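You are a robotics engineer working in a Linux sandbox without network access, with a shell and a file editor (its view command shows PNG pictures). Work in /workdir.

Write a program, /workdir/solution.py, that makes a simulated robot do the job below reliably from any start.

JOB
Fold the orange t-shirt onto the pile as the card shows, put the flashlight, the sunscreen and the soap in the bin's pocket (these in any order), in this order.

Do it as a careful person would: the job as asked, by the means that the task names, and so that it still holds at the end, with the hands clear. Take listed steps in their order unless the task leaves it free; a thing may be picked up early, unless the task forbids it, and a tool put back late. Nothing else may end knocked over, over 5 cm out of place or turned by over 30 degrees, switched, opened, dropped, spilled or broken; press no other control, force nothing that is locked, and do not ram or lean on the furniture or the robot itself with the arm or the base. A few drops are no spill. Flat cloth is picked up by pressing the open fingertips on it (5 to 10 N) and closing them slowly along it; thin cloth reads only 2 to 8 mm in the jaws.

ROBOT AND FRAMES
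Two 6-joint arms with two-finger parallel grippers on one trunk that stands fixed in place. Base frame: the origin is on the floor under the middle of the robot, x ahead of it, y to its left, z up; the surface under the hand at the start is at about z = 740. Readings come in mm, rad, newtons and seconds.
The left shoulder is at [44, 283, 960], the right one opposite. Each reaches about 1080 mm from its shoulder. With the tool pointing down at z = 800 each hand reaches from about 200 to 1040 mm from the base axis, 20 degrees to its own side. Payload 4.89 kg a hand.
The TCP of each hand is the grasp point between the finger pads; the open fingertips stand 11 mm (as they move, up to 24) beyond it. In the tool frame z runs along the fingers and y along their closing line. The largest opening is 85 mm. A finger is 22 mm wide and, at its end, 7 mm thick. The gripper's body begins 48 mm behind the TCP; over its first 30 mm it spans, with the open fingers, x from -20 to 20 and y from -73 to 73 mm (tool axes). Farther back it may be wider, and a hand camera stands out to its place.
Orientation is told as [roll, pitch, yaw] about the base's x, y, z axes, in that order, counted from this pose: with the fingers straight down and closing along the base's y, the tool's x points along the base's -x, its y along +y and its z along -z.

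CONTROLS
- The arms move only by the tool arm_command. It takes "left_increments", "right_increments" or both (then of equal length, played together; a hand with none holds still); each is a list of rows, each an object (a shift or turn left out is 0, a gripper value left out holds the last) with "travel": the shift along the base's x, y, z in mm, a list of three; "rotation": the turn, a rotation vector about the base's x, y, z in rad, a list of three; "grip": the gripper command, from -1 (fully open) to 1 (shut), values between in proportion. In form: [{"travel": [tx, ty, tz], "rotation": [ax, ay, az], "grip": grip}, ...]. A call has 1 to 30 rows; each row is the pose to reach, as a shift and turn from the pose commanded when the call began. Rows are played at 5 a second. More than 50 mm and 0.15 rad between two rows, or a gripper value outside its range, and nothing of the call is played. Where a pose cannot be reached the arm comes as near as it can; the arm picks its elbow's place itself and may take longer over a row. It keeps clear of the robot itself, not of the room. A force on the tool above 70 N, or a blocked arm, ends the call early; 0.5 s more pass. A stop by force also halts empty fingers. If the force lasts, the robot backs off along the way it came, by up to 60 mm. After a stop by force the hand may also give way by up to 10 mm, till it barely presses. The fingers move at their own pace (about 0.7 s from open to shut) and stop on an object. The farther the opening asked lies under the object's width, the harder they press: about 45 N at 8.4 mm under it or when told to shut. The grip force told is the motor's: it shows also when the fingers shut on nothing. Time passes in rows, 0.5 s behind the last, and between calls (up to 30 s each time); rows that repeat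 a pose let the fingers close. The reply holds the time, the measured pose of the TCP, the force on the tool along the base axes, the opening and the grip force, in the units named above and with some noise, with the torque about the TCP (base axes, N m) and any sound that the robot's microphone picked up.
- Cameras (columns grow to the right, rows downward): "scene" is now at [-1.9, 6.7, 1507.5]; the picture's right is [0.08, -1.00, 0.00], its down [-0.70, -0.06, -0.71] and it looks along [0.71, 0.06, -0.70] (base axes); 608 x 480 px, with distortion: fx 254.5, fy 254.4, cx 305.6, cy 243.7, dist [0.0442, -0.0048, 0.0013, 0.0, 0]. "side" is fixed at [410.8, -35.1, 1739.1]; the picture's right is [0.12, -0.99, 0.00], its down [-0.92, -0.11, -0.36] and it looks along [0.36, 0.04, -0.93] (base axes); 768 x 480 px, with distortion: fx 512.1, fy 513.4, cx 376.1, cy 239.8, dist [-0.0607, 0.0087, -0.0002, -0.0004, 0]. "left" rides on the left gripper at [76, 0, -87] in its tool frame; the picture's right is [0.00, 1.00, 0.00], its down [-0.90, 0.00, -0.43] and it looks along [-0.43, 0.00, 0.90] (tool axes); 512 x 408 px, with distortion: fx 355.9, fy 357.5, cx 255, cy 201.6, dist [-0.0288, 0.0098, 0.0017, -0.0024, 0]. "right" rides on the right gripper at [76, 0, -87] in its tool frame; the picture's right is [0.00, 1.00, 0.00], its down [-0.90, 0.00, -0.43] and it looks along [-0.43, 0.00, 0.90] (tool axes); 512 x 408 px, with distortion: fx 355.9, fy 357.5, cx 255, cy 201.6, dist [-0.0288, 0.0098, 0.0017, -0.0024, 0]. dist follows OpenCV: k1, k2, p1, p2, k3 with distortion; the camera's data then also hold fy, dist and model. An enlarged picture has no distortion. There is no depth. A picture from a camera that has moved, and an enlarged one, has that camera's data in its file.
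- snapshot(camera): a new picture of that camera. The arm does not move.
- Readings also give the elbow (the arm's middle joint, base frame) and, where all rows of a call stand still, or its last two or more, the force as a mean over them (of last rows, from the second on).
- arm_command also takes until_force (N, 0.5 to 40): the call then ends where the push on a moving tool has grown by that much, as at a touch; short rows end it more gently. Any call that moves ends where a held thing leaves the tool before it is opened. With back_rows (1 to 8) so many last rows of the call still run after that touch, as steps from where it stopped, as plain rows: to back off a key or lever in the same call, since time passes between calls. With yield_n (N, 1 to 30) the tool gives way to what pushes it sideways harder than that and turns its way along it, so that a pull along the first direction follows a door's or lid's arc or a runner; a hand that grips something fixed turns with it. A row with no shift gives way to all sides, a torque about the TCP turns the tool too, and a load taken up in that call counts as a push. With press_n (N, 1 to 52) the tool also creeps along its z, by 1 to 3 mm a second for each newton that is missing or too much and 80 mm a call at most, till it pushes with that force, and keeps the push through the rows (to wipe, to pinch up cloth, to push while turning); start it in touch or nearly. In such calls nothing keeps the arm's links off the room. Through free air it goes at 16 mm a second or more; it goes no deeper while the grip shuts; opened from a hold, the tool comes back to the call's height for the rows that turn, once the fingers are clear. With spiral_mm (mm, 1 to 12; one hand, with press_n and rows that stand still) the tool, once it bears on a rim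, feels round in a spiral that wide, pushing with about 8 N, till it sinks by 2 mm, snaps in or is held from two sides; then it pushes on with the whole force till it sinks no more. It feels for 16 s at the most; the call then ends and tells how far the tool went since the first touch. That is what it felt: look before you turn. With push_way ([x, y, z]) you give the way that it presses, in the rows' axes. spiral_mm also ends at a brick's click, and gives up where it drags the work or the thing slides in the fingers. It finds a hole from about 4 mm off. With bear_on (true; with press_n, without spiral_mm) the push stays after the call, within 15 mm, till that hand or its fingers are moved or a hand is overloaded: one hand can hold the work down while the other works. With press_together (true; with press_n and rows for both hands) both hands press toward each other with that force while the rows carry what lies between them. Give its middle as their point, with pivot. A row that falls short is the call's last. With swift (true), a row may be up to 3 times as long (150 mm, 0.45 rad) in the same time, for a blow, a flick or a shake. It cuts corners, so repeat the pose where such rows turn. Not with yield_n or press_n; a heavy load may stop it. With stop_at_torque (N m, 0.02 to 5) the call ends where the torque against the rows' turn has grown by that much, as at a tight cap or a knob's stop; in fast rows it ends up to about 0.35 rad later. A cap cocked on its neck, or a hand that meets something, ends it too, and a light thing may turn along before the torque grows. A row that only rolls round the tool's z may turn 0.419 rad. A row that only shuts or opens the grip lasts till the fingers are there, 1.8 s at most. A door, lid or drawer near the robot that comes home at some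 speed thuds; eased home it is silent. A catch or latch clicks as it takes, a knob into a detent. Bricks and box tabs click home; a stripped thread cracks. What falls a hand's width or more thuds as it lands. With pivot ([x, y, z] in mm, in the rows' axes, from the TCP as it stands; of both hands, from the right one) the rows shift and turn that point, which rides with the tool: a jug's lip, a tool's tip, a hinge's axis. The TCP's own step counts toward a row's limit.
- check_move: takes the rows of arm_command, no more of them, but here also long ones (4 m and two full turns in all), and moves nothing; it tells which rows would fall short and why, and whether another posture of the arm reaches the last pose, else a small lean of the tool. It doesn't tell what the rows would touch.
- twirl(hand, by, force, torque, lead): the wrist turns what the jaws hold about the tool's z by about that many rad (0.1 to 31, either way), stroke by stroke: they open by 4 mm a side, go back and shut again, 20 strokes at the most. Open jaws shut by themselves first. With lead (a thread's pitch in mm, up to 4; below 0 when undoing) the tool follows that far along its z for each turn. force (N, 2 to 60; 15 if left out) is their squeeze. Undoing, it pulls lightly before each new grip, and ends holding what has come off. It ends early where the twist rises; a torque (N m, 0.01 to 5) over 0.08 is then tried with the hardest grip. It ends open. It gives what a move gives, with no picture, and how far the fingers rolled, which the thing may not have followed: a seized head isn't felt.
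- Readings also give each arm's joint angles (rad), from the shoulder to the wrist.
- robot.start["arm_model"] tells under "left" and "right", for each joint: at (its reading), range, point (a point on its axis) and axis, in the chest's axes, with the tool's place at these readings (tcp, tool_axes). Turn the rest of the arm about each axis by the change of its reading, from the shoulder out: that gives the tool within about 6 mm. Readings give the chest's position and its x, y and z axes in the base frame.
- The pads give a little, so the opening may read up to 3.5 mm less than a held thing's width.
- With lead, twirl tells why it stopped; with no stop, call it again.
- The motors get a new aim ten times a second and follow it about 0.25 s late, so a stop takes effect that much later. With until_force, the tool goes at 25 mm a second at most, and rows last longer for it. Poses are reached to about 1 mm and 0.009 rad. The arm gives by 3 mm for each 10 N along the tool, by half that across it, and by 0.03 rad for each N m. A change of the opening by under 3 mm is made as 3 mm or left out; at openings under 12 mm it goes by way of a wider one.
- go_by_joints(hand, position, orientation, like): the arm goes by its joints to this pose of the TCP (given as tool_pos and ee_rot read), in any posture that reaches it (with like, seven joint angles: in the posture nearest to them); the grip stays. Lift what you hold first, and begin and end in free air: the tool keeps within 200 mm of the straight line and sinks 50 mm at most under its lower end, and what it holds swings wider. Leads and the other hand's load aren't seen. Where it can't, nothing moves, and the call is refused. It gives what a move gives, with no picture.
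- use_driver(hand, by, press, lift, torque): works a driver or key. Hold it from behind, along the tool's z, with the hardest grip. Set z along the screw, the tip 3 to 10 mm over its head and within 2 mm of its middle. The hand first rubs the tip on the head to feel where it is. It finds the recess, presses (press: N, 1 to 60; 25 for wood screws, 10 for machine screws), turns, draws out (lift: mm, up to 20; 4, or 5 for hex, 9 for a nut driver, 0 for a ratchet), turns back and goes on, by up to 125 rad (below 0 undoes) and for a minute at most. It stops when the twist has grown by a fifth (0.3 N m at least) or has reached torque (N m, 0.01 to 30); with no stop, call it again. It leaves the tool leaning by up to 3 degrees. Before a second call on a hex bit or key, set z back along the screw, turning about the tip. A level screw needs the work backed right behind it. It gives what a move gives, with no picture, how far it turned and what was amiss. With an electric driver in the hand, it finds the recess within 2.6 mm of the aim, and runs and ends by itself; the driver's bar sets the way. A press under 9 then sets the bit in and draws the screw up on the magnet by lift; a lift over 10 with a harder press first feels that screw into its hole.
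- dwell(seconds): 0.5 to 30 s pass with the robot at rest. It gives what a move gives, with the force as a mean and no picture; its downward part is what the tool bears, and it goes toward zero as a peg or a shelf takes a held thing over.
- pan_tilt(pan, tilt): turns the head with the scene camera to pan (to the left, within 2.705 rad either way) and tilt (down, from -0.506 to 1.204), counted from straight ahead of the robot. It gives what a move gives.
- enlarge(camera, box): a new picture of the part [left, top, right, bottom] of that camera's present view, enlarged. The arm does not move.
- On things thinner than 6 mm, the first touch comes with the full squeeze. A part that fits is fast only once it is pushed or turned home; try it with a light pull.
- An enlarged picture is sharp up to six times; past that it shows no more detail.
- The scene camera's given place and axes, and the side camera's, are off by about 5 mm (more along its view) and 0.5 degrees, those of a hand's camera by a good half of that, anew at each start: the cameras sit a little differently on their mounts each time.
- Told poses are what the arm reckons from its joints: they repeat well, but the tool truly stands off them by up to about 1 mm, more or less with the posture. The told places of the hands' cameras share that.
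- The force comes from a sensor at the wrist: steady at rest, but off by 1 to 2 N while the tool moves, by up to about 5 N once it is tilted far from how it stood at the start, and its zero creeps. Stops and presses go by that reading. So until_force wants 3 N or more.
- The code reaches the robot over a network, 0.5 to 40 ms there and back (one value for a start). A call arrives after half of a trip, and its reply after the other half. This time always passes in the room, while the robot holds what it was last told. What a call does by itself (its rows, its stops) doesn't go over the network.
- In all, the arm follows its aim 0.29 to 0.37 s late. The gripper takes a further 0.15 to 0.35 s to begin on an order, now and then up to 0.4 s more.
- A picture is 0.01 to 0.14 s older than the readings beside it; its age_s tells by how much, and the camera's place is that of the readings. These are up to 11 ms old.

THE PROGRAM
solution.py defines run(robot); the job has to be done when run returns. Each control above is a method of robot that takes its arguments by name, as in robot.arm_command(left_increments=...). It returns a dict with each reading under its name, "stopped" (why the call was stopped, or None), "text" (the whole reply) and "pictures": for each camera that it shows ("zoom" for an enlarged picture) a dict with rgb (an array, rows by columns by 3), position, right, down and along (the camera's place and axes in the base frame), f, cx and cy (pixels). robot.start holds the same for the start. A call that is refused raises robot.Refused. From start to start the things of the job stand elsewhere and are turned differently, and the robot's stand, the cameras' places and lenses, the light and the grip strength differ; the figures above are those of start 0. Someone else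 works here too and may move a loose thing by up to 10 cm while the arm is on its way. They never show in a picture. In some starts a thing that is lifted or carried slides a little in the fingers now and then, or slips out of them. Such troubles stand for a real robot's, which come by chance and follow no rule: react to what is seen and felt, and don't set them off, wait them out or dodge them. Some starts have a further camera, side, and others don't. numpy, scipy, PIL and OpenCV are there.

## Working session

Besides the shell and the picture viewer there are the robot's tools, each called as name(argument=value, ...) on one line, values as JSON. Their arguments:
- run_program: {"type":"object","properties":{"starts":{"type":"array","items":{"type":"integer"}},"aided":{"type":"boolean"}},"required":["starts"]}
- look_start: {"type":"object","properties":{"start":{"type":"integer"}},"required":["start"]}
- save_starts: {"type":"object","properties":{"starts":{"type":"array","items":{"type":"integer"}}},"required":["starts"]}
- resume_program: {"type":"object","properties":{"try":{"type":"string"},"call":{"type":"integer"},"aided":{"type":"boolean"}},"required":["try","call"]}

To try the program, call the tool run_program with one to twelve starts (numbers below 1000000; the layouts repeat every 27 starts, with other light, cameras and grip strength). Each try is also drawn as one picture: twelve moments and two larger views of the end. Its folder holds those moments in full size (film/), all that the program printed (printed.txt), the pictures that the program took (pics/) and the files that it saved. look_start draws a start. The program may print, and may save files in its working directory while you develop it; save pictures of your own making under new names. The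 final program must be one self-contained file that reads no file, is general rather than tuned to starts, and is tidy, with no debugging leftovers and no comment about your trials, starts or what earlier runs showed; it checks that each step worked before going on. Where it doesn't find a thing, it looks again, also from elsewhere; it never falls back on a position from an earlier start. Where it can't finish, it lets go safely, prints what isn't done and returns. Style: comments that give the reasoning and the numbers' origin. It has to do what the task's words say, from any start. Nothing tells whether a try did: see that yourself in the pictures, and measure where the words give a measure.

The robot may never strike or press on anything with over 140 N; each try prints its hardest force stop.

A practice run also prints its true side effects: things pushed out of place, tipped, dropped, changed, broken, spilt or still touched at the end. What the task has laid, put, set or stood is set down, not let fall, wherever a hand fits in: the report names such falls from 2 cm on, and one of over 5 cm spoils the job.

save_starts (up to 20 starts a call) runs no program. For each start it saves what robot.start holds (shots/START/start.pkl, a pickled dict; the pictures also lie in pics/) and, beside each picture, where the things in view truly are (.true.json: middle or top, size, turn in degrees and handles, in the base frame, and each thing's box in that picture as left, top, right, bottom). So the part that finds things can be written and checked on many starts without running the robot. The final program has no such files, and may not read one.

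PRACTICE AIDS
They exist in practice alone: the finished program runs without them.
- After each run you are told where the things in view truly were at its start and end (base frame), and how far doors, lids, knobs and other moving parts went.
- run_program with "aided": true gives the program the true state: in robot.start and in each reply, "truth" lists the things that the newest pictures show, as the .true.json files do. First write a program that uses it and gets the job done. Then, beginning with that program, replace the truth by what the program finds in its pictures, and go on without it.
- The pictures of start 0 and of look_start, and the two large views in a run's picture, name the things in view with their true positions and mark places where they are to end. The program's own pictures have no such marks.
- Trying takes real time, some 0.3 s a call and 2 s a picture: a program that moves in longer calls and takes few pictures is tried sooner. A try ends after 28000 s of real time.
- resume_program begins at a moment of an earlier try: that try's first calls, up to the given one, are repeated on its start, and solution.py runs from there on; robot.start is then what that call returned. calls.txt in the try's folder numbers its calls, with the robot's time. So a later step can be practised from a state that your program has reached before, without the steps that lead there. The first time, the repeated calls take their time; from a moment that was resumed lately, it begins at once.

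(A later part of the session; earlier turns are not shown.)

```bash
cd /workdir/dev; cat p4_shirt.py
```

```text
# ----------------------------------------------------------------------------------------------
# The shirt
# ----------------------------------------------------------------------------------------------

HALF_FOLDED = 92.0                # the side folds lie this far from the shirt's middle
HOLD = 124.0                      # between two hands on the edge of the folded shirt
PATIENCE = 1300.0                 # seconds after which the shirt is given up; an attempt takes 250
LANE = 130.0                      # y of the shirt's middle where both hands work on it, next to the bin
P = dict(pitch=0.3, dip=0.35, splay=0.75, sweep1=42.0, z1=30.0, sweep2=45.0, z2=42.0, gain=1.0, over=42.0, over2=58.0, short=39.0, back=55.0, under=-60.0, shift=12.0, lane=122.0)


class Folding(Work):
    def hang(self, place, span, line=np.pi / 2, lean=0.0, inward=0.0):
        """Poses of two hands that hold corners of the shirt span apart along the heading line, the
        right one at this place or as near it as both arms reach. The cloth leaves each hand
        towards the other, turned by inward towards the far side."""
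        arms = self.arms
        yaws = {"right": self.yaw_for("right", line - inward), "left": self.yaw_for("left", line - np.pi + inward)}
        for back in range(0, 300, 10):
            right = vec(*place) - (back * np.sign(place[0]), 0, 0)
            places = {"right": right, "left": right + (*(span * heading(line)), 0)}
            poses = arms.poses(places, yaws, {h: lean * unit((places[h] - arms.foot[h])[:2]) for h in HANDS})
            if poses:
                return poses
        raise Trouble("the arms cannot hold the shirt there")

    def lifted(self):
        return {h: self.rise(h, self.arms.aim[h].at[2] + 90) for h in HANDS}

    def first_tip(self, cloth):
        """Where to take the shirt first. A shoulder is best: the point farthest from it is then a
        corner of the hem. On a heap, the tip that sticks out most is the best guess."""
        frame, inside = cloth.body(np.arange(8) * np.pi / 4)
        if cloth.area > 85000 and np.mean(np.abs(inside) < 15) > 0.45:
            # The left shoulder of a shirt that lies face down brings the print towards the robot.
            score = -np.linalg.norm(cloth.outline - frame.place((428, -72 if cloth.print_shows else 72)), axis=1)
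        else:
            score = (np.linalg.norm(cloth.outline - cloth.points.mean(0), axis=1)
                     - 0.3 * np.maximum(cloth.outline[:, 0] - 330, 0) - np.maximum(70 - self.bin.clearance(cloth.outline), 0))
        return cloth.tip(score - 3 * np.maximum(25 - cloth.outline[:, 0], 0))

    def take_lowest(self):
        """Hangs the shirt from the left hand, and takes its lowest point with the right one."""
        arms = self.arms
        # It is 490 mm long then. That point lands where the right hand reaches well, and the rest is
        # laid out from there in a line.
        land, way = vec(40, 40), unit(vec(0.45, 0.9))
        now, yaw = arms.aim["left"], self.yaw_for("left", angle(-way))
        path = [arms.nearest("left", (*(land + s * way), z), yaw, 0.9)
                for s, z in ((0, 490), (0, 490), (40, 450), (170, 330), (310, 200), (440, 60))]
        up = arms.nearest("left", (*(0.7 * now.at[:2] + 0.3 * land), 300), now.yaw)
        self.travel({})
        self.carry([{"left": pose} for pose in (up, *path)], BRISK)
        for further in (vec(75, 35, 0), vec(55, 20, 0), None):
            cloth = Cloth(self.look((130, 120), 430, "right", 0.6))
            tip, inward = cloth.tip(np.linalg.norm(cloth.outline - arms.aim["left"].at[:2], axis=1))
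            if further is None or tip[0] > 10 and self.bin.clearance(tip) > 25 and self.tip_pose("right", tip, inward):
                return self.pinch_tip("right", tip, inward)
            # The point lies at the bin or over the table's edge.
            self.carry([{"left": arms.nearest("left", arms.aim["left"].at + further, yaw)}] * 2, 150)

    def lay_diagonal(self):
        """Lays the shirt, which hangs between both hands, down away from the robot, so that what hung
        lowest lies nearest. The left hand lets go. Returns a frame from the right hand along that line."""
        arms = self.arms
        span, line = dist(arms.aim["left"].at, arms.aim["right"].at) + 10, 1.35
        path = [self.hang((x, 40, z), span, line, lean) for x, z, lean in
                ((50, 290, 0.2), (50, 290, 0.2), (90, 220, 0.3), (170, 140, 0.5), (250, 70, 0.7))]
        self.carry([self.lifted(), *[self.hang((100, 20, 340), span)] * 3], BRISK)
        self.carry(path, 300)
        self.carry([{"left": arms.aim["left"].moved(dx=30, dz=-45)}], 225)
        self.let_go(["left"])
        return Box(arms.aim["right"].at[:2], line)

    def take_hem(self):
        """Gets a corner of the hem into each hand."""
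        tip = self.first_tip(self.find_shirt())
        if not self.tip_pose("left", *tip):
            self.fetch()
            tip = self.first_tip(self.find_shirt())
        for _ in range(4):
            self.pinch_tip("left", *tip, above=30)
            self.take_lowest()
            frame = self.lay_diagonal()
            cloth = Cloth(self.look((230, 320), 640))
            along, depth = frame.local(cloth.outline).T
            # Folded along a diagonal the shirt is a triangle, whose apex is nearer to the hem's end of it.
            if depth.max() > 150 and along[np.argmax(depth)] < 0.48 * along.max():
                return self.pinch_tip("left", *cloth.tip(depth - 0.42 * along))
            # So the left hand had the hem, and the collar lies 0.38 rad off the diagonal from there. The
            # shoulder that is needed is on one side of it or the other, by the face that is up.
            bearing = np.arctan2(depth, along.max() - along) - (0.27 if cloth.print_shows else 0.49)
            tip = cloth.tip(-along - 2000 * np.abs(bearing) - 3 * np.maximum(25 - cloth.outline[:, 0], 0))
            self.carry([{"right": self.arms.aim["right"].to(z=35)}], 225)
            self.let_go(["right"])
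        raise Trouble("the hem is not to be found")

    def lay_out(self):
        """Lays the shirt, which both hands hold by the hem, flat on the table with the hem nearest."""
        arms = self.arms
        span = 255.0          # the hem, less the corners in the fingers and a little slack
        self.carry([self.lifted(), *[self.hang((100, 70, 470), span - 10, lean=0.3, inward=0.8)] * 4], BRISK)
        # The collar lands far off; the hands then sink and draw back, so that the cloth is pulled
        # smooth as it settles. The hem ends up hanging over the table's edge.
        far = self.hang((320, 50, 430), span, 1.3, inward=0.8)
        x = far["right"].at[0]
        self.carry([far] * 5, 225)
        self.carry([self.hang((max(x - back, -110), y, z), span, line, inward=0.8) for back, y, z, line in
                    ((5, 52, 385, 1.3), (40, 60, 345, 1.33), (130, 85, 255, 1.42), (230, 100, 160, 1.5),
                     (320, 105, 80, 1.57), (390, 105, 15, 1.57))], 225)
        # One hand holds on till it is seen that enough lies on the table to keep the rest from slipping off.
        self.let_go(["right"])
        points = Cloth(self.look((330, 170), 520, "right", 0.5)).points
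        if points[:, 0].max() < 265:
            raise Trouble("too much of the shirt hangs off the table")
        self.let_go(["left"])
        # Towed by the collar, all of it comes on the table, whose edge combs the hem out.
        start = vec(points[:, 0].max() - 35, points[points[:, 0] > points[:, 0].max() - 45, 1].mean())
        # It stays as near the right arm as the bin lets it: the sleeve and the fingers beside it need 270 mm.
        self.slide([Box(start), Box((LENGTH, max(245, 270 - self.bin.clearance((340, 0)))))], slack=0.0)

    def spread(self):
        """Spreads the shirt face down. Returns how it then looks, and its frame."""
        self.take_hem()
        for _ in range(3):
            self.lay_out()
            cloth = Cloth(self.look(FREE))
            frame, inside = cloth.body([-0.3, 0.0, 0.3])
            if cloth.print_shows:
                raise Trouble("the shirt lies face up")
            # A corner that is turned in does no harm, as the sides are to be folded anyway.
            kept = np.abs(SEAMS[:, 1]) < HALF_FOLDED
            if np.mean(np.abs(inside) < 15) > 0.82 and np.mean(np.abs(inside[kept]) < 22) > 0.85:
                return cloth, frame
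            if np.mean(np.abs(inside) < 30) < 0.7:
                break
            for hand in HANDS:
                self.pinch_tip(hand, *cloth.tip(cloth.outline @ heading(frame.yaw + SIDE[hand] * 0.75 * np.pi)))
        raise Trouble("the shirt does not lie flat")

    def plan_turn(self, moves, frame, skew):
        """moves: hand -> the places from and to which it is to turn the side of the cloth. The first
        of them pinches with a yaw that is off by skew, and comes square on the way. Returns the poses
        of the pinch and of the way from there, or None if the hands cannot do that."""
        arms = self.arms
        skews = dict(zip(moves, (skew, 0.0)))
        poses = {h: self.pinch_pose(h, start, frame.yaw + skews[h], 30.0, 0.3) for h, (start, _) in moves.items()}
        if None in poses.values():
            return None
        plan = [arms.poses({h: pose.at for h, pose in poses.items()}, {h: pose.yaw for h, pose in poses.items()},
                           {h: pose.lean for h, pose in poses.items()}, True)]
        for step in zip(*[arc(dist(*move), 11.0) for move in moves.values()]):
            if plan[-1]:
                places = {h: vec(*(poses[h].at[:2] + s * (end - start)), z) for (h, (start, end)), (s, z) in zip(moves.items(), step)}
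                plan.append(arms.poses(places, {h: poses[h].yaw - step[0][0] * skews[h] for h in moves},
                                       {h: pose.lean for h, pose in plan[-1].items()}))
        return plan if plan[-1] and max(np.linalg.norm(pose.lean) for pose in plan[-1].values()) < 0.9 else None

    def turn_in(self, moves, frame):
        """Turns the side of the cloth over at one or two points, each given as the places from and
        to. Returns False, without moving, if the hands cannot do that. At the hem's left corner the
        right hand reaches farther if it pinches along the corner's diagonal."""
        ways = ([(("right", "left"), 0.0), (("left", "right"), 0.0), (("right", "left"), 0.55)] if len(moves) == 2
                else [(("left",), 0.0), (("right",), 0.0)])
        for hands, skew in ways:
            plan = self.plan_turn(dict(zip(hands, moves)), frame, skew)
            if plan:
                inward = unit(moves[0][1] - moves[0][0])
                self.pinch(plan[0], 30.0, inward)
                self.carry(plan[1:], 150)
                self.let_go(hands, 6 * inward)
                return True
        return False

    def fold_side(self, cloth, frame, side):
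        """Turns in what lies beyond the fold's line on this side. Returns whether there was any."""
        def move(along, shift=0.0):
            out = cloth.edge(frame, vec(0, side), along) - 14
            return frame.place((along, side * out)), frame.place((along + shift, side * min(2 * HALF_FOLDED - out, out - 25)))

        stations = np.arange(16, 410, 8.0)
        out = np.array([cloth.edge(frame, vec(0, side), along) for along in stations]) - HALF_FOLDED
        sleeve = np.argmax(out - 0.8 * np.maximum(np.abs(stations - 305) - 10, 0))
        try:
            if out[0] > 30 and out[sleeve] > 30:
                if not self.turn_in([move(stations[0]), move(stations[sleeve])], frame):
                    # With one hand, the hem's corner goes first and folds on a slant, 20 mm up the
                    # shirt, so that it does not drag the sleeve; the sleeve then straightens the fold.
                    self.turn_in([move(stations[0], P['shift'])], frame)
                    self.turn_in([move(stations[sleeve], 8)], frame)
            elif out.max() > 14:
                self.turn_in([move(stations[np.argmax(ndimage.uniform_filter1d(np.maximum(out, 0), 3))])], frame)
        except Trouble as trouble:
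            print("folding a side:", trouble)
            self.let_go(list(self.bulk))
        return out.max() > 14

    def fold_in(self, cloth, frame, sides):
        """Folds these sides till nothing is left beyond their lines. Returns how the shirt then looks."""
        for _ in range(5):
            if not any(self.fold_side(cloth, frame, side) for side in sides):
                return cloth
            cloth = Cloth(self.look(frame.place((LENGTH / 2, 0))), 5)
        raise Trouble("the sides will not stay in")

    def shift(self, frame, goal, spots, right=HALF_BODY):
        """Slides the flat shirt from one frame to another. Returns how it then looks, and its frame."""
        self.slide([frame, goal], spots)
        cloth = Cloth(self.look(goal.place((LENGTH / 2, HALF_BODY - right))), 5)
        frame, inside = cloth.body([goal.yaw], right)
        if np.mean(np.abs(inside) < 20) < 0.8:
            raise Trouble("the shirt has lost its shape")
        return cloth, frame

    def fold_sides(self, cloth, frame):
        """Folds the sides and sleeves in. Returns the strip that is left."""
        # The fingers need 30 mm between the right sleeve and the bin.
        room = self.bin.clearance(cloth.outline).min()
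        if room < 24:
            cloth, frame = self.shift(frame, Box(frame.middle + (0, 42 - room), frame.yaw), [(260, 0)])
        self.fold_in(cloth, frame, [-1])
        # That makes room to slide the shirt towards the bin, where both hands reach its left side.
        cloth, frame = self.shift(frame, Box((22, P['lane'])), [(52, -57), (330, -20)], HALF_FOLDED)
        strip = Box.around(self.fold_in(cloth, frame, [1, -1]).outline, frame.yaw)
        if np.any(np.abs(strip.size - (LENGTH, PILE[1])) > (22, 20)):
            raise Trouble("with its sides in, the shirt measures %s" % strip.size.round())
        return strip

    def overhang(self, box, over, turn, spot, height):
        """Slides the cloth, turning it by this much, till its near end juts out over the table's
        edge. Returns how it then looks, and its rectangle as if that end did not droop."""
        length = box.size[0]
        for _ in range(3):
            goal = Box((length / 2 - over, LANE + 15 * bool(turn)), box.yaw + turn - wrap(box.yaw + turn, np.pi))
            # While it turns, its corners need 150 mm all round.
            way = [Box((max(box.middle[0], 160), 165), goal.yaw)] if turn else []
            self.slide([box, *way, goal], [spot], height=height)
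            cloth = Cloth(self.look(goal.middle, 340 + 0.55 * length), 8)
            box, turn = Box.around(cloth.outline), 0.0
            box = Box(box.place(((box.size[0] - length) / 2, 0)), box.yaw, (length, box.size[1]))
            if abs(length / 2 - box.middle[0] - over) < 10 and abs(box.yaw) < 0.1:
                return cloth, box
        raise Trouble("the shirt will not slide to the table's edge")

    def pair(self, place, z, way, pitch, dip=0.0, lead=0.0):
        """Poses of both hands at the corners of an end of the folded shirt, which leaves them along
        the heading way and falls by pitch. The fingers lie in the cloth's plane and point inward,
        which keeps the wrists apart and off the trunk. The left hand leads the right one by the vector
        lead. A place out of reach is drawn in."""
        along = vec(*(np.cos(pitch) * heading(way)), -np.sin(pitch))
        left = vec(*perp(heading(way)), 0)
        ideal = {}
        for hand in HANDS:
            out = SIDE[hand] * np.cos(dip) * left + np.sin(dip) * np.cross(along, left)
            fingers, closing = np.cos(P["splay"]) * along - np.sin(P["splay"]) * out, np.cross(out, along)
            ideal[hand] = Pose.of(vec(0, 0, 0), np.column_stack([np.cross(closing, fingers), closing, fingers]),
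                                  way + SIDE[hand] * np.pi / 2)
        for back in range(0, 100, 6):
            poses = self.arms.poses({h: vec(place[0] - back, place[1], z) + SIDE[h] * (HOLD * left + lead) / 2 for h in HANDS},
                                    {h: ideal[h].yaw for h in HANDS}, {h: ideal[h].lean for h in HANDS})
            if poses:
                return poses
        raise Trouble("the arms cannot hold the shirt at %s" % place.round())

    def bite(self, end, way):
        """Takes the overhanging end with both hands, one finger under it and one over it: unlike a
        pinch, that gets all layers. way is the heading of the cloth. Returns how deep they hold."""
        # The corners of the lower fingers reach 8 mm beyond their tips, and keep 5 mm off the table.
        depth = -13 - end[0] - HOLD / 2 * abs(np.sin(way))

        def lower_tips(along, z, opening, pitch=P["pitch"]):
            place = end + along * heading(way)
            poses = self.pair(place + 0.22 * opening * heading(way), z + 0.4 * opening, way, pitch, P["dip"])
            for hand, pose in poses.items():
                tip = pose.axes @ (0, opening / 2 * SIDE[hand], tip_length(opening) - TIP)
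                pose.at = vec(*(place + SIDE[hand] * HOLD / 2 * perp(heading(way))), z) - tip
            return poses

        # The lower fingers come down beyond the end, go under it and lift it level. The hands sink
        # as they shut, so that those fingers stay where they are.
        above = lower_tips(-18, 80, 85.0, 0.9)
        self.travel({h: [(self.rise(h), 85.0), above[h]] for h in HANDS})
        steps = [(lower_tips(along, z, opening), opening, speed) for along, z, opening, speed in
                 ((-22, P['under'], 85.0, 200), (depth - 4, P['under'], 85.0, 200), (depth - 2, -28, 72.0, 80), (depth - 1, -14, 56.0, 40),
                  (depth, -4, 40.0, 25), (depth, 2, 24.0, 25))]
        if self.arms.move({h: [(poses[h], opening, speed) for poses, opening, speed in steps] for h in HANDS}):
            raise Trouble("the hands met something at the table's edge")
        self.arms.move({h: [(self.arms.aim[h], 0.0)] for h in HANDS})
        self.bulk = {h: way - self.arms.aim[h].yaw for h in HANDS}
        self.check_hold()
        return depth

    def lay_end(self, place, z, way, sweep):
        """Lets go of a bitten end. It stands up between the fingers, and the near ones tip it over."""
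        arms = self.arms
        path = [self.pair(place + ahead * heading(way), z + dz, way, 1.8) for ahead, dz in ((sweep, 6), (sweep + 6, 50))]
        arms.move({h: [(arms.aim[h], 26.0), (path[0][h], 26.0, 120), path[1][h]] for h in HANDS})
        self.bulk = {}

    def fold_in_half(self, strip):
        """Folds the hem up to the shoulders. Returns the packet."""
        cloth, strip = self.overhang(strip, P["over"], 0.0, (-70, 0), 0.0)
        way, ahead, length = strip.yaw, heading(strip.yaw), strip.size[0]
        sides = [cloth.edge(strip, vec(0, side), P["over"] + 15 - length / 2) for side in (1, -1)]
        hem = strip.place((-length / 2, (sides[0] - sides[1]) / 2))
        depth = self.bite(hem, way)
        hem += depth * ahead
        # The hem is to end 12 mm short of the collar's points; it slides on as it is let go.
        short = P["short"] + depth
        reach = length - short - depth

        # The right hand may not reach the shoulders; the strip is then drawn back as far as is needed.
        def within_reach(pull):
            place = hem + (reach + P["sweep1"] + 5 - pull) * ahead + (0, 20 - HOLD / 2)
            return self.arms.leaning("right", (*place, 24), -np.pi / 2, 0.85)

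        start = hem - next((pull for pull in range(0, 150, 10) if within_reach(pull)), 150) * ahead
        rising = [self.pair(start + s * reach * ahead, max(z, 50), way, 1.1) for s, z in arc(reach, 20.0)[1:4]]
        self.carry([self.pair(hem - 10 * ahead, 35, way, 0.8), self.pair(start + 15 * ahead, 50, way, 1.1), *rising], 200)

        # Any slack at one hand has turned the strip on the way. With the hem upright, both hand
        # cameras see where the collar has come to lie.
        frame = Box(start + reach / 2 * ahead, way)
        top = frame.place(np.mean([self.collar_end(self.arms.picture(h), frame) for h in HANDS], 0))
        way = angle(top - start)
        goal = top - short * heading(way)
        self.carry([self.pair(frame.middle + (2 * s - 1) * (goal - frame.middle), z, way, 0.6 + 1.3 * s)
                    for s, z in arc(reach, P["z1"])[4:]], 200)
        self.lay_end(goal, P["z1"], way, P["sweep1"])
        packet = Box.around(Cloth(self.look(goal - 60 * ahead, 450), 10).outline, way)
        if np.any(np.abs(packet.size - PILE) > 22):
            raise Trouble("the folded shirt measures %s" % packet.size.round())
        return packet

    @staticmethod
    def collar_end(view, frame):
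        """The middle of the strip's far end, in a frame on the line along which it is being folded.
        The upright half hides what lies within 90 mm of that line."""
        plan = Plan(view, frame.middle - 330, frame.middle + 330, 5.0)
        local = frame.local(plan.xy)
        mask = largest(opened(plan.sample(Tints(view.rgb).orange.astype(np.float32)) > 0.5) & (local[..., 0] > 90))
        if mask.sum() < 1000:
            raise Trouble("the collar is not in view")
        along, across = local[mask].T
        end = along.max()
        return end, np.percentile(across[(along < end - 35) & (along > end - 75)], (1, 99)).mean()

    def lay_on_pile(self, packet):
        """Lays the packet on the pile, turned over. It is carried by its open end: hung from its
        fold, the sides would unroll."""
        outline = find_pile(self.look(self.pile.middle, 450))
        if outline is None:
            raise Trouble("the pile is not in view")
        self.pile = pile = Box(Box.around(outline).middle, Box.around(outline, self.bin.yaw).yaw, PILE)
        packet = self.overhang(packet, P["over2"], np.pi, (0, 0), 10.0)[1]
        length, way = packet.size[0], packet.yaw
        hanging = length - self.bite(packet.place((-length / 2, 0)), way)
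        # Up round its fold, over to the pile's near edge, and down round the fold again.
        fold = packet.place((length / 2, 0))
        path = [self.pair(fold - hanging * np.cos(a) * heading(way), hanging * np.sin(a) + lift, way, a + 0.1)
                for a, lift in ((0.6, 10), (1.0, 15), (1.4, 85))]
        self.carry(path, 200)
        ahead, x = heading(pile.yaw), -length / 2 - P["back"]
        self.carry([self.pair(pile.place((x + 12, 0)), PILE_TOP + hanging + 110, pile.yaw, np.pi / 2)] * 4, 200)
        # The fingers may have bitten unevenly. Only the head's camera sees the fold while they hold.
        aside, slope = hanging_fold(self.arms.close_up((*pile.middle, PILE_TOP)), pile, x + 12)
        near, lead = pile.place((x, -P["gain"] * 0.7 * aside)), -P["gain"] * HOLD * np.clip(slope, -0.2, 0.2)

        def holding(place, z, along):
            return self.pair(place, PILE_TOP + z, pile.yaw, 1.5 + 0.4 * along, lead=lead * unit((*(along * ahead), 1 - along)))

        # Centred on the pile, its fold lies this far back; 3 mm more are seen, as the fold is round.
        goal = (PILE[0] - length) / 2 + 3
        # Any lower, the hands would press it on the pile, and that would slide along with it.
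        height = P["z2"]
        for _ in range(3):
            # It is laid short, with the fold hanging over the pile's edge, and then towed on, which
            # also draws it flat.
            self.carry([holding(near + 12 * ahead, hanging + 45, 0.0)] * 2, 200)
            self.carry([holding(near + hanging * along * ahead, height + (hanging - height) * up, along)
                        for along, up in ((0.06, 1.02), (0.3, 0.84), (0.62, 0.58), (0.87, 0.24), (1, 0))], 150)
            tow = 0.0
            for _ in range(5):
                behind = fold_setback(self.arms.close_up((*pile.middle, PILE_TOP)), pile) - goal
                if behind > -4 or tow > 45:
                    break
                # A fold that droops seems farther out than it is.
                tow += min(-behind, 4 - 0.6 * behind)
                self.carry([holding(near + (hanging + tow) * ahead, height, 1.0)] * 2, 60)
            if behind < 8:
                return self.lay_end(near + (hanging + tow) * ahead, PILE_TOP + height, pile.yaw, P["sweep2"])
            near -= (behind + 8 - tow) * ahead
            self.carry([holding(near + 0.6 * hanging * ahead, 0.75 * hanging, 0.5)], 150)
        raise Trouble("the shirt will not lie on the pile's edge")

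    def misfit(self):
        """By how many mm the shirt on the pile misses the card's limits; below 0 if it keeps them."""
        views = [self.look(self.pile.middle, height, "left", yaw) for height, yaw in ((450, 0.0), (300, -0.9), (300, 0.5))]
        cloth = Cloth(views[0], PILE_TOP + 12)
        outline = self.pile.local(cloth.outline)
        out = np.array([-outline.min(0), outline.max(0)]) - PILE / 2
        # The fold and the sides are straight, so that their middles count too.
        middles = [cloth.edge(self.pile, way, 0.0) - half for way, half in
                   ((vec(-1, 0), PILE[0] / 2), (vec(0, 1), PILE[1] / 2), (vec(0, -1), PILE[1] / 2))]
        # With the collar on top and at the far end, the print lies 30 mm short of the middle.
        if not cloth.print_shows or dist(self.pile.local(cloth.print.mean(0)), (-30, 0)) > 35:
            return np.inf
        usual, top = np.percentile(relief(views, self.pile), (50, 95))
        return max(out.max() - 10, -min(out.min(), *middles) - 17, np.abs(out.sum(0)).max() - 17, top - usual - 17)

    def fold_shirt(self):
        """Folds the shirt onto the pile, from the beginning again if a step fails or the result is not
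        as the card asks. Returns by how many mm it misses that in the end."""
        folded = False
        for _ in range(20):
            try:
                if folded:
                    self.fetch()
                folded = False
                strip = self.fold_sides(*self.spread())
                folded = True
                self.lay_on_pile(self.fold_in_half(strip))
                misfit, used = self.misfit(), self.arms.reply["t"] / PATIENCE
                # Late in the day, a near miss is better than what another attempt may leave.
                if misfit <= (0 if used < 0.4 else 4 if used < 0.8 else np.inf):
                    return misfit
                print("the shirt on the pile is not neat enough; folding it again")
            except Trouble as trouble:
                print("%s; starting again" % trouble)
                folded = folded and not self.bulk
                self.recover()
            if self.arms.reply["t"] > PATIENCE:
                break
        return np.inf


def arc(length, end_height):
    """The path on which an edge is turned over onto a place length away: the part of the way, and
    the height. It is flatter than a half circle, so that the cloth under it is never pulled."""
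    return [((1 - np.cos(a)) / 2, end_height * (1 - np.cos(a)) / 2 + 0.4 * length * np.sin(a))
            for a in np.linspace(0, np.pi, 9)[1:]]
```

run_program(starts=[0,1,2,3,5,6,7,11,12,14,17,21], aided=true)

```text
start 0: the program ran to its end; ended at 540 s after 274 calls; force stops 0; side effects: none; picture: runs/021_start0/film.png
truly, at the start (base frame, mm): orange t-shirt middle [921.0, 360.0, 766.0], its own corners (two of the hem, then the upper outer ends) [[939.0, 356.0, 741.0], [899.0, 409.0, 741.0], [873.0, 443.0, 745.0], [995.0, 295.0, 741.0]], the middle of its top edge [908.0, 475.0, 741.0], 24% lying open; flashlight middle [763.0, -334.0, 755.0], turned -36.0 degrees; bin's pocket top [674.0, 46.0, 744.0], turned 170.0 degrees; sunscreen middle [883.0, -295.0, 787.0], turned -111.0 degrees; soap middle [758.0, -204.0, 754.0], turned -84.0 degrees
truly, at the end (base frame, mm): orange t-shirt middle [883.0, 50.0, 798.0], its own corners (two of the hem, then the upper outer ends) [[992.0, 5.0, 792.0], [836.0, 140.0, 745.0], [883.0, -44.0, 786.0], [942.0, 56.0, 811.0]], the middle of its top edge [994.0, -3.0, 794.0], 29% lying open; flashlight middle [763.0, -334.0, 755.0], turned -36.0 degrees; bin's pocket top [674.0, 46.0, 744.0], turned 170.0 degrees; sunscreen middle [883.0, -295.0, 787.0], turned -111.0 degrees; soap middle [758.0, -204.0, 754.0], turned -84.0 degrees; folded green t-shirt middle [871.0, 9.0, 775.0], turned -99.0 degrees; folded green t-shirt middle [869.0, 7.0, 754.0], turned -101.0 degrees; camp bin middle [819.0, 21.0, 758.0], turned -100.0 degrees; folding card middle [1167.0, 80.0, 873.0], turned -87.0 degrees
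the shirt on the pile is not neat enough; folding it again
the shirt lies face up; starting again

start 1: the program ran to its end; ended at 593 s after 278 calls; force stops 0; side effects: none; picture: runs/021_start1/film.png
truly, at the start (base frame, mm): orange t-shirt middle [932.0, 203.0, 766.0], its own corners (two of the hem, then the upper outer ends) [[947.0, 192.0, 741.0], [929.0, 256.0, 741.0], [917.0, 296.0, 745.0], [977.0, 115.0, 741.0]], the middle of its top edge [961.0, 314.0, 741.0], 23% lying open; flashlight middle [922.0, -415.0, 755.0], turned 94.0 degrees; bin's pocket top [701.0, -131.0, 744.0], turned -177.0 degrees; sunscreen middle [907.0, -311.0, 787.0], turned -160.0 degrees; soap middle [736.0, -391.0, 754.0], turned -66.0 degrees; camp bin middle [849.0, -123.0, 758.0], turned -87.0 degrees; folded green t-shirt middle [902.0, -123.0, 775.0], turned -86.0 degrees; folded green t-shirt middle [903.0, -117.0, 754.0], turned -88.0 degrees
truly, at the end (base frame, mm): orange t-shirt middle [919.0, 245.0, 764.0], its own corners (two of the hem, then the upper outer ends) [[812.0, 252.0, 748.0], [869.0, 329.0, 742.0], [831.0, 171.0, 744.0], [1018.0, 343.0, 751.0]], the middle of its top edge [884.0, 246.0, 770.0], 24% lying open; flashlight middle [922.0, -415.0, 755.0], turned 94.0 degrees; bin's pocket top [701.0, -131.0, 744.0], turned -177.0 degrees; sunscreen middle [907.0, -311.0, 787.0], turned -160.0 degrees; soap middle [736.0, -391.0, 754.0], turned -66.0 degrees; folded green t-shirt middle [902.0, -123.0, 775.0], turned -86.0 degrees; folded green t-shirt middle [903.0, -117.0, 754.0], turned -88.0 degrees; camp bin middle [849.0, -123.0, 758.0], turned -87.0 degrees
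the shirt on the pile is not neat enough; folding it again
the shirt lies face up; starting again
the shirt lies face up; starting again
the shirt does not lie flat; starting again

start 2: the program ran to its end; ended at 460 s after 225 calls; force stops 0; side effects: none; picture: runs/021_start2/film.png
truly, at the start (base frame, mm): orange t-shirt middle [939.0, 279.0, 766.0], its own corners (two of the hem, then the upper outer ends) [[957.0, 277.0, 741.0], [912.0, 326.0, 741.0], [883.0, 356.0, 745.0], [1018.0, 221.0, 741.0]], the middle of its top edge [914.0, 392.0, 741.0], 24% lying open; flashlight middle [948.0, -303.0, 755.0], turned 61.0 degrees; bin's pocket top [724.0, -33.0, 744.0], turned 168.0 degrees; sunscreen middle [867.0, -358.0, 787.0], turned 44.0 degrees; soap middle [736.0, -376.0, 754.0], turned -57.0 degrees
truly, at the end (base frame, mm): orange t-shirt middle [817.0, 360.0, 744.0], its own corners (two of the hem, then the upper outer ends) [[834.0, 526.0, 742.0], [606.0, 485.0, 720.0], [620.0, 192.0, 745.0], [1090.0, 348.0, 746.0]], the middle of its top edge [885.0, 188.0, 742.0], 89% lying open; flashlight middle [948.0, -303.0, 755.0], turned 61.0 degrees; bin's pocket top [724.0, -33.0, 744.0], turned 168.0 degrees; sunscreen middle [867.0, -358.0, 787.0], turned 44.0 degrees; soap middle [736.0, -376.0, 754.0], turned -57.0 degrees
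the shirt on the pile is not neat enough; folding it again
the hem is not to be found; starting again
the shirt lies face up; starting again

start 3: the program ran to its end; ended at 481 s after 232 calls; force stops 0; side effects: none; picture: runs/021_start3/film.png
truly, at the start (base frame, mm): orange t-shirt middle [866.0, 328.0, 766.0], its own corners (two of the hem, then the upper outer ends) [[885.0, 325.0, 741.0], [840.0, 374.0, 741.0], [812.0, 405.0, 745.0], [946.0, 269.0, 741.0]], the middle of its top edge [843.0, 440.0, 741.0], 24% lying open; flashlight middle [803.0, -352.0, 755.0], turned -154.0 degrees; bin's pocket top [758.0, -52.0, 744.0], turned -174.0 degrees; sunscreen middle [719.0, -332.0, 787.0], turned 68.0 degrees; soap middle [850.0, -259.0, 754.0], turned 90.0 degrees
truly, at the end (base frame, mm): orange t-shirt middle [834.0, 374.0, 747.0], its own corners (two of the hem, then the upper outer ends) [[831.0, 572.0, 742.0], [611.0, 467.0, 743.0], [641.0, 263.0, 748.0], [1090.0, 364.0, 746.0]], the middle of its top edge [848.0, 413.0, 746.0], 64% lying open; flashlight middle [803.0, -352.0, 755.0], turned -154.0 degrees; bin's pocket top [758.0, -52.0, 744.0], turned -174.0 degrees; sunscreen middle [719.0, -332.0, 787.0], turned 68.0 degrees; soap middle [850.0, -259.0, 754.0], turned 90.0 degrees
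the shirt on the pile is not neat enough; folding it again
the right hand cannot get at the shirt; starting again
the left hand cannot get at the shirt; starting again
the right hand cannot get at the shirt; starting again
the left hand cannot get at the shirt; starting again

start 5: the program ran to its end; ended at 464 s after 227 calls; force stops 0; side effects: none; picture: runs/021_start5/film.png
truly, at the start (base frame, mm): orange t-shirt middle [874.0, 290.0, 766.0], its own corners (two of the hem, then the upper outer ends) [[893.0, 289.0, 741.0], [843.0, 334.0, 741.0], [811.0, 362.0, 745.0], [959.0, 240.0, 741.0]], the middle of its top edge [839.0, 400.0, 741.0], 24% lying open; flashlight middle [634.0, -335.0, 755.0], turned -159.0 degrees; bin's pocket top [691.0, -151.0, 744.0], turned -176.0 degrees; sunscreen middle [819.0, -326.0, 787.0], turned 97.0 degrees; soap middle [738.0, -379.0, 754.0], turned 107.0 degrees
truly, at the end (base frame, mm): orange t-shirt middle [770.0, 256.0, 746.0], its own corners (two of the hem, then the upper outer ends) [[789.0, 376.0, 742.0], [549.0, 374.0, 723.0], [592.0, 87.0, 741.0], [1032.0, 266.0, 743.0]], the middle of its top edge [838.0, 96.0, 742.0], 83% lying open; flashlight middle [634.0, -335.0, 755.0], turned -159.0 degrees; bin's pocket top [691.0, -151.0, 744.0], turned -176.0 degrees; sunscreen middle [819.0, -326.0, 787.0], turned 97.0 degrees; soap middle [738.0, -379.0, 754.0], turned 107.0 degrees
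the shirt on the pile is not neat enough; folding it again
the shirt lies face up; starting again
the right hand cannot get at the shirt; starting again
the shirt lies face up; starting again

start 6: the program ran to its end; ended at 430 s after 200 calls; force stops 0; side effects: none; picture: runs/021_start6/film.png
truly, at the start (base frame, mm): orange t-shirt middle [927.0, 268.0, 766.0], its own corners (two of the hem, then the upper outer ends) [[943.0, 258.0, 741.0], [919.0, 320.0, 741.0], [903.0, 360.0, 745.0], [980.0, 184.0, 741.0]], the middle of its top edge [945.0, 381.0, 741.0], 24% lying open; flashlight middle [882.0, -323.0, 755.0], turned 139.0 degrees; bin's pocket top [760.0, -98.0, 744.0], turned 176.0 degrees; sunscreen middle [668.0, -264.0, 787.0], turned -83.0 degrees; soap middle [739.0, -356.0, 754.0], turned -75.0 degrees
truly, at the end (base frame, mm): orange t-shirt middle [928.0, 275.0, 766.0], its own corners (two of the hem, then the upper outer ends) [[848.0, 226.0, 743.0], [842.0, 330.0, 742.0], [855.0, 215.0, 750.0], [986.0, 383.0, 750.0]], the middle of its top edge [903.0, 293.0, 776.0], 21% lying open; flashlight middle [882.0, -323.0, 755.0], turned 139.0 degrees; bin's pocket top [760.0, -98.0, 744.0], turned 176.0 degrees; sunscreen middle [668.0, -264.0, 787.0], turned -83.0 degrees; soap middle [739.0, -356.0, 754.0], turned -75.0 degrees; folding card middle [1231.0, 9.0, 873.0], turned -90.0 degrees; folded green t-shirt middle [959.0, -113.0, 754.0], turned -95.0 degrees; folded green t-shirt middle [961.0, -113.0, 775.0], turned -92.0 degrees; camp bin middle [908.0, -107.0, 758.0], turned -94.0 degrees
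the hands cannot slide the shirt there; starting again
the left hand has no hold of the shirt; starting again
the right hand cannot get at the shirt; starting again
the shirt does not lie flat; starting again

start 7: the program ran to its end; ended at 448 s after 220 calls; force stops 0; side effects: none; picture: runs/021_start7/film.png
truly, at the start (base frame, mm): orange t-shirt middle [930.0, 312.0, 766.0], its own corners (two of the hem, then the upper outer ends) [[947.0, 304.0, 741.0], [918.0, 364.0, 741.0], [899.0, 402.0, 745.0], [990.0, 234.0, 741.0]], the middle of its top edge [938.0, 427.0, 741.0], 24% lying open; flashlight middle [897.0, -264.0, 755.0], turned 71.0 degrees; bin's pocket top [725.0, 51.0, 744.0], turned 172.0 degrees; sunscreen middle [938.0, -358.0, 787.0], turned -134.0 degrees; soap middle [778.0, -239.0, 754.0], turned 99.0 degrees
truly, at the end (base frame, mm): orange t-shirt middle [838.0, 433.0, 760.0], its own corners (two of the hem, then the upper outer ends) [[765.0, 540.0, 742.0], [836.0, 455.0, 741.0], [990.0, 490.0, 741.0], [754.0, 409.0, 741.0]], the middle of its top edge [902.0, 405.0, 742.0], 25% lying open; flashlight middle [897.0, -264.0, 755.0], turned 71.0 degrees; bin's pocket top [725.0, 51.0, 744.0], turned 172.0 degrees; sunscreen middle [938.0, -358.0, 787.0], turned -134.0 degrees; soap middle [778.0, -239.0, 754.0], turned 99.0 degrees; folded green t-shirt middle [923.0, 19.0, 754.0], turned -99.0 degrees; folded green t-shirt middle [925.0, 22.0, 775.0], turned -97.0 degrees; camp bin middle [872.0, 32.0, 758.0], turned -98.0 degrees
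the shirt on the pile is not neat enough; folding it again
the right hand cannot get at the shirt; starting again
the right hand cannot get at the shirt; starting again
the shirt does not lie flat; starting again
the right hand cannot get at the shirt; starting again

start 11: the program ran to its end; ended at 440 s after 205 calls; force stops 0; side effects: none; picture: runs/021_start11/film.png
truly, at the start (base frame, mm): orange t-shirt middle [913.0, 392.0, 766.0], its own corners (two of the hem, then the upper outer ends) [[931.0, 384.0, 741.0], [900.0, 444.0, 741.0], [881.0, 481.0, 745.0], [975.0, 315.0, 741.0]], the middle of its top edge [920.0, 507.0, 741.0], 24% lying open; flashlight middle [925.0, -194.0, 755.0], turned 39.0 degrees; bin's pocket top [692.0, 6.0, 744.0], turned -180.0 degrees; sunscreen middle [623.0, -294.0, 787.0], turned 28.0 degrees; soap middle [755.0, -241.0, 754.0], turned -42.0 degrees; camp bin middle [840.0, 7.0, 758.0], turned -90.0 degrees; folded green t-shirt middle [893.0, 4.0, 775.0], turned -88.0 degrees; folded green t-shirt middle [891.0, 8.0, 754.0], turned -91.0 degrees
truly, at the end (base frame, mm): orange t-shirt middle [821.0, 394.0, 749.0], its own corners (two of the hem, then the upper outer ends) [[592.0, 339.0, 745.0], [602.0, 504.0, 742.0], [892.0, 513.0, 741.0], [941.0, 329.0, 763.0]], the middle of its top edge [1012.0, 386.0, 745.0], 59% lying open; flashlight middle [925.0, -194.0, 755.0], turned 39.0 degrees; bin's pocket top [692.0, 6.0, 744.0], turned -180.0 degrees; sunscreen middle [623.0, -294.0, 787.0], turned 28.0 degrees; soap middle [755.0, -241.0, 754.0], turned -42.0 degrees
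the shirt on the pile is not neat enough; folding it again
the shirt lies face up; starting again
the shirt does not lie flat; starting again

start 12: the program ran to its end; ended at 484 s after 225 calls; force stops 0; side effects: camp tee is still touched; picture: runs/021_start12/film.png
truly, at the start (base frame, mm): orange t-shirt middle [916.0, 324.0, 766.0], its own corners (two of the hem, then the upper outer ends) [[933.0, 316.0, 741.0], [904.0, 376.0, 741.0], [886.0, 414.0, 745.0], [975.0, 245.0, 741.0]], the middle of its top edge [926.0, 439.0, 741.0], 24% lying open; flashlight middle [901.0, -216.0, 755.0], turned -95.0 degrees; bin's pocket top [733.0, -6.0, 744.0], turned -173.0 degrees; sunscreen middle [773.0, -347.0, 787.0], turned 1.0 degrees; soap middle [723.0, -258.0, 754.0], turned -55.0 degrees
truly, at the end (base frame, mm): orange t-shirt middle [909.0, 391.0, 772.0], its own corners (two of the hem, then the upper outer ends) [[795.0, 413.0, 742.0], [936.0, 444.0, 742.0], [949.0, 459.0, 777.0], [863.0, 406.0, 741.0]], the middle of its top edge [960.0, 405.0, 742.0], 20% lying open; flashlight middle [901.0, -216.0, 755.0], turned -95.0 degrees; bin's pocket top [733.0, -6.0, 744.0], turned -173.0 degrees; sunscreen middle [773.0, -347.0, 787.0], turned 1.0 degrees; soap middle [723.0, -258.0, 754.0], turned -55.0 degrees; folding card middle [1223.0, 157.0, 873.0], turned -92.0 degrees; folded green t-shirt middle [933.0, 15.0, 775.0], turned -82.0 degrees; folded green t-shirt middle [933.0, 23.0, 754.0], turned -84.0 degrees; camp bin middle [880.0, 12.0, 758.0], turned -83.0 degrees
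the shirt on the pile is not neat enough; folding it again
the shirt lies face up; starting again
the right hand cannot get at the shirt; starting again

start 14: the program ran to its end; ended at 499 s after 238 calls; force stops 0; side effects: none; picture: runs/021_start14/film.png
truly, at the start (base frame, mm): orange t-shirt middle [872.0, 489.0, 766.0], its own corners (two of the hem, then the upper outer ends) [[890.0, 482.0, 741.0], [857.0, 541.0, 741.0], [836.0, 577.0, 745.0], [936.0, 414.0, 741.0]], the middle of its top edge [875.0, 604.0, 741.0], 24% lying open; flashlight middle [890.0, -156.0, 755.0], turned -85.0 degrees; bin's pocket top [672.0, 139.0, 744.0], turned 167.0 degrees; sunscreen middle [761.0, -177.0, 787.0], turned -80.0 degrees; soap middle [659.0, -124.0, 754.0], turned -62.0 degrees
truly, at the end (base frame, mm): orange t-shirt middle [825.0, 518.0, 745.0], its own corners (two of the hem, then the upper outer ends) [[612.0, 685.0, 742.0], [588.0, 394.0, 750.0], [883.0, 312.0, 748.0], [932.0, 622.0, 741.0]], the middle of its top edge [1027.0, 502.0, 742.0], 90% lying open; flashlight middle [890.0, -156.0, 755.0], turned -85.0 degrees; bin's pocket top [672.0, 139.0, 744.0], turned 167.0 degrees; sunscreen middle [761.0, -177.0, 787.0], turned -80.0 degrees; soap middle [659.0, -124.0, 754.0], turned -62.0 degrees
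the shirt on the pile is not neat enough; folding it again
the right hand cannot get at the shirt; starting again
the right hand cannot get at the shirt; starting again
the shirt lies face up; starting again

start 17: the program ran to its end; ended at 604 s after 275 calls; force stops 0; side effects: none; picture: runs/021_start17/film.png
truly, at the start (base frame, mm): orange t-shirt middle [813.0, 389.0, 766.0], its own corners (two of the hem, then the upper outer ends) [[832.0, 386.0, 741.0], [786.0, 435.0, 741.0], [756.0, 465.0, 745.0], [894.0, 332.0, 741.0]], the middle of its top edge [787.0, 501.0, 741.0], 24% lying open; flashlight middle [887.0, -221.0, 755.0], turned -5.0 degrees; bin's pocket top [675.0, 78.0, 744.0], turned -178.0 degrees; sunscreen middle [715.0, -335.0, 787.0], turned 34.0 degrees; soap middle [718.0, -214.0, 754.0], turned 179.0 degrees; camp bin middle [823.0, 83.0, 758.0], turned -88.0 degrees; folded green t-shirt middle [876.0, 81.0, 775.0], turned -87.0 degrees
truly, at the end (base frame, mm): orange t-shirt middle [826.0, 474.0, 744.0], its own corners (two of the hem, then the upper outer ends) [[594.0, 631.0, 746.0], [599.0, 316.0, 752.0], [905.0, 275.0, 741.0], [916.0, 596.0, 741.0]], the middle of its top edge [1027.0, 485.0, 742.0], 94% lying open; flashlight middle [887.0, -221.0, 755.0], turned -5.0 degrees; bin's pocket top [675.0, 78.0, 744.0], turned -178.0 degrees; sunscreen middle [715.0, -335.0, 787.0], turned 34.0 degrees; soap middle [718.0, -214.0, 754.0], turned 179.0 degrees
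the shirt on the pile is not neat enough; folding it again
the left hand cannot get at the shirt; starting again
the shirt lies face up; starting again

start 21: the program ran to its end; ended at 454 s after 206 calls; force stops 0; side effects: none; picture: runs/021_start21/film.png
truly, at the start (base frame, mm): orange t-shirt middle [795.0, 401.0, 766.0], its own corners (two of the hem, then the upper outer ends) [[813.0, 394.0, 741.0], [780.0, 452.0, 741.0], [758.0, 488.0, 745.0], [861.0, 326.0, 741.0]], the middle of its top edge [796.0, 515.0, 741.0], 24% lying open; flashlight middle [897.0, -155.0, 755.0], turned -33.0 degrees; bin's pocket top [694.0, 84.0, 744.0], turned -176.0 degrees; sunscreen middle [812.0, -107.0, 787.0], turned -101.0 degrees; soap middle [669.0, -168.0, 754.0], turned 52.0 degrees
truly, at the end (base frame, mm): orange t-shirt middle [783.0, 498.0, 746.0], its own corners (two of the hem, then the upper outer ends) [[555.0, 589.0, 731.0], [796.0, 607.0, 742.0], [1020.0, 496.0, 741.0], [595.0, 330.0, 746.0]], the middle of its top edge [859.0, 336.0, 742.0], 80% lying open; flashlight middle [897.0, -155.0, 755.0], turned -33.0 degrees; bin's pocket top [694.0, 84.0, 744.0], turned -176.0 degrees; sunscreen middle [812.0, -107.0, 787.0], turned -101.0 degrees; soap middle [669.0, -168.0, 754.0], turned 52.0 degrees
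the folded shirt measures [228. 214.]; starting again
the left hand cannot get at the shirt; starting again
the left hand cannot get at the shirt; starting again
```

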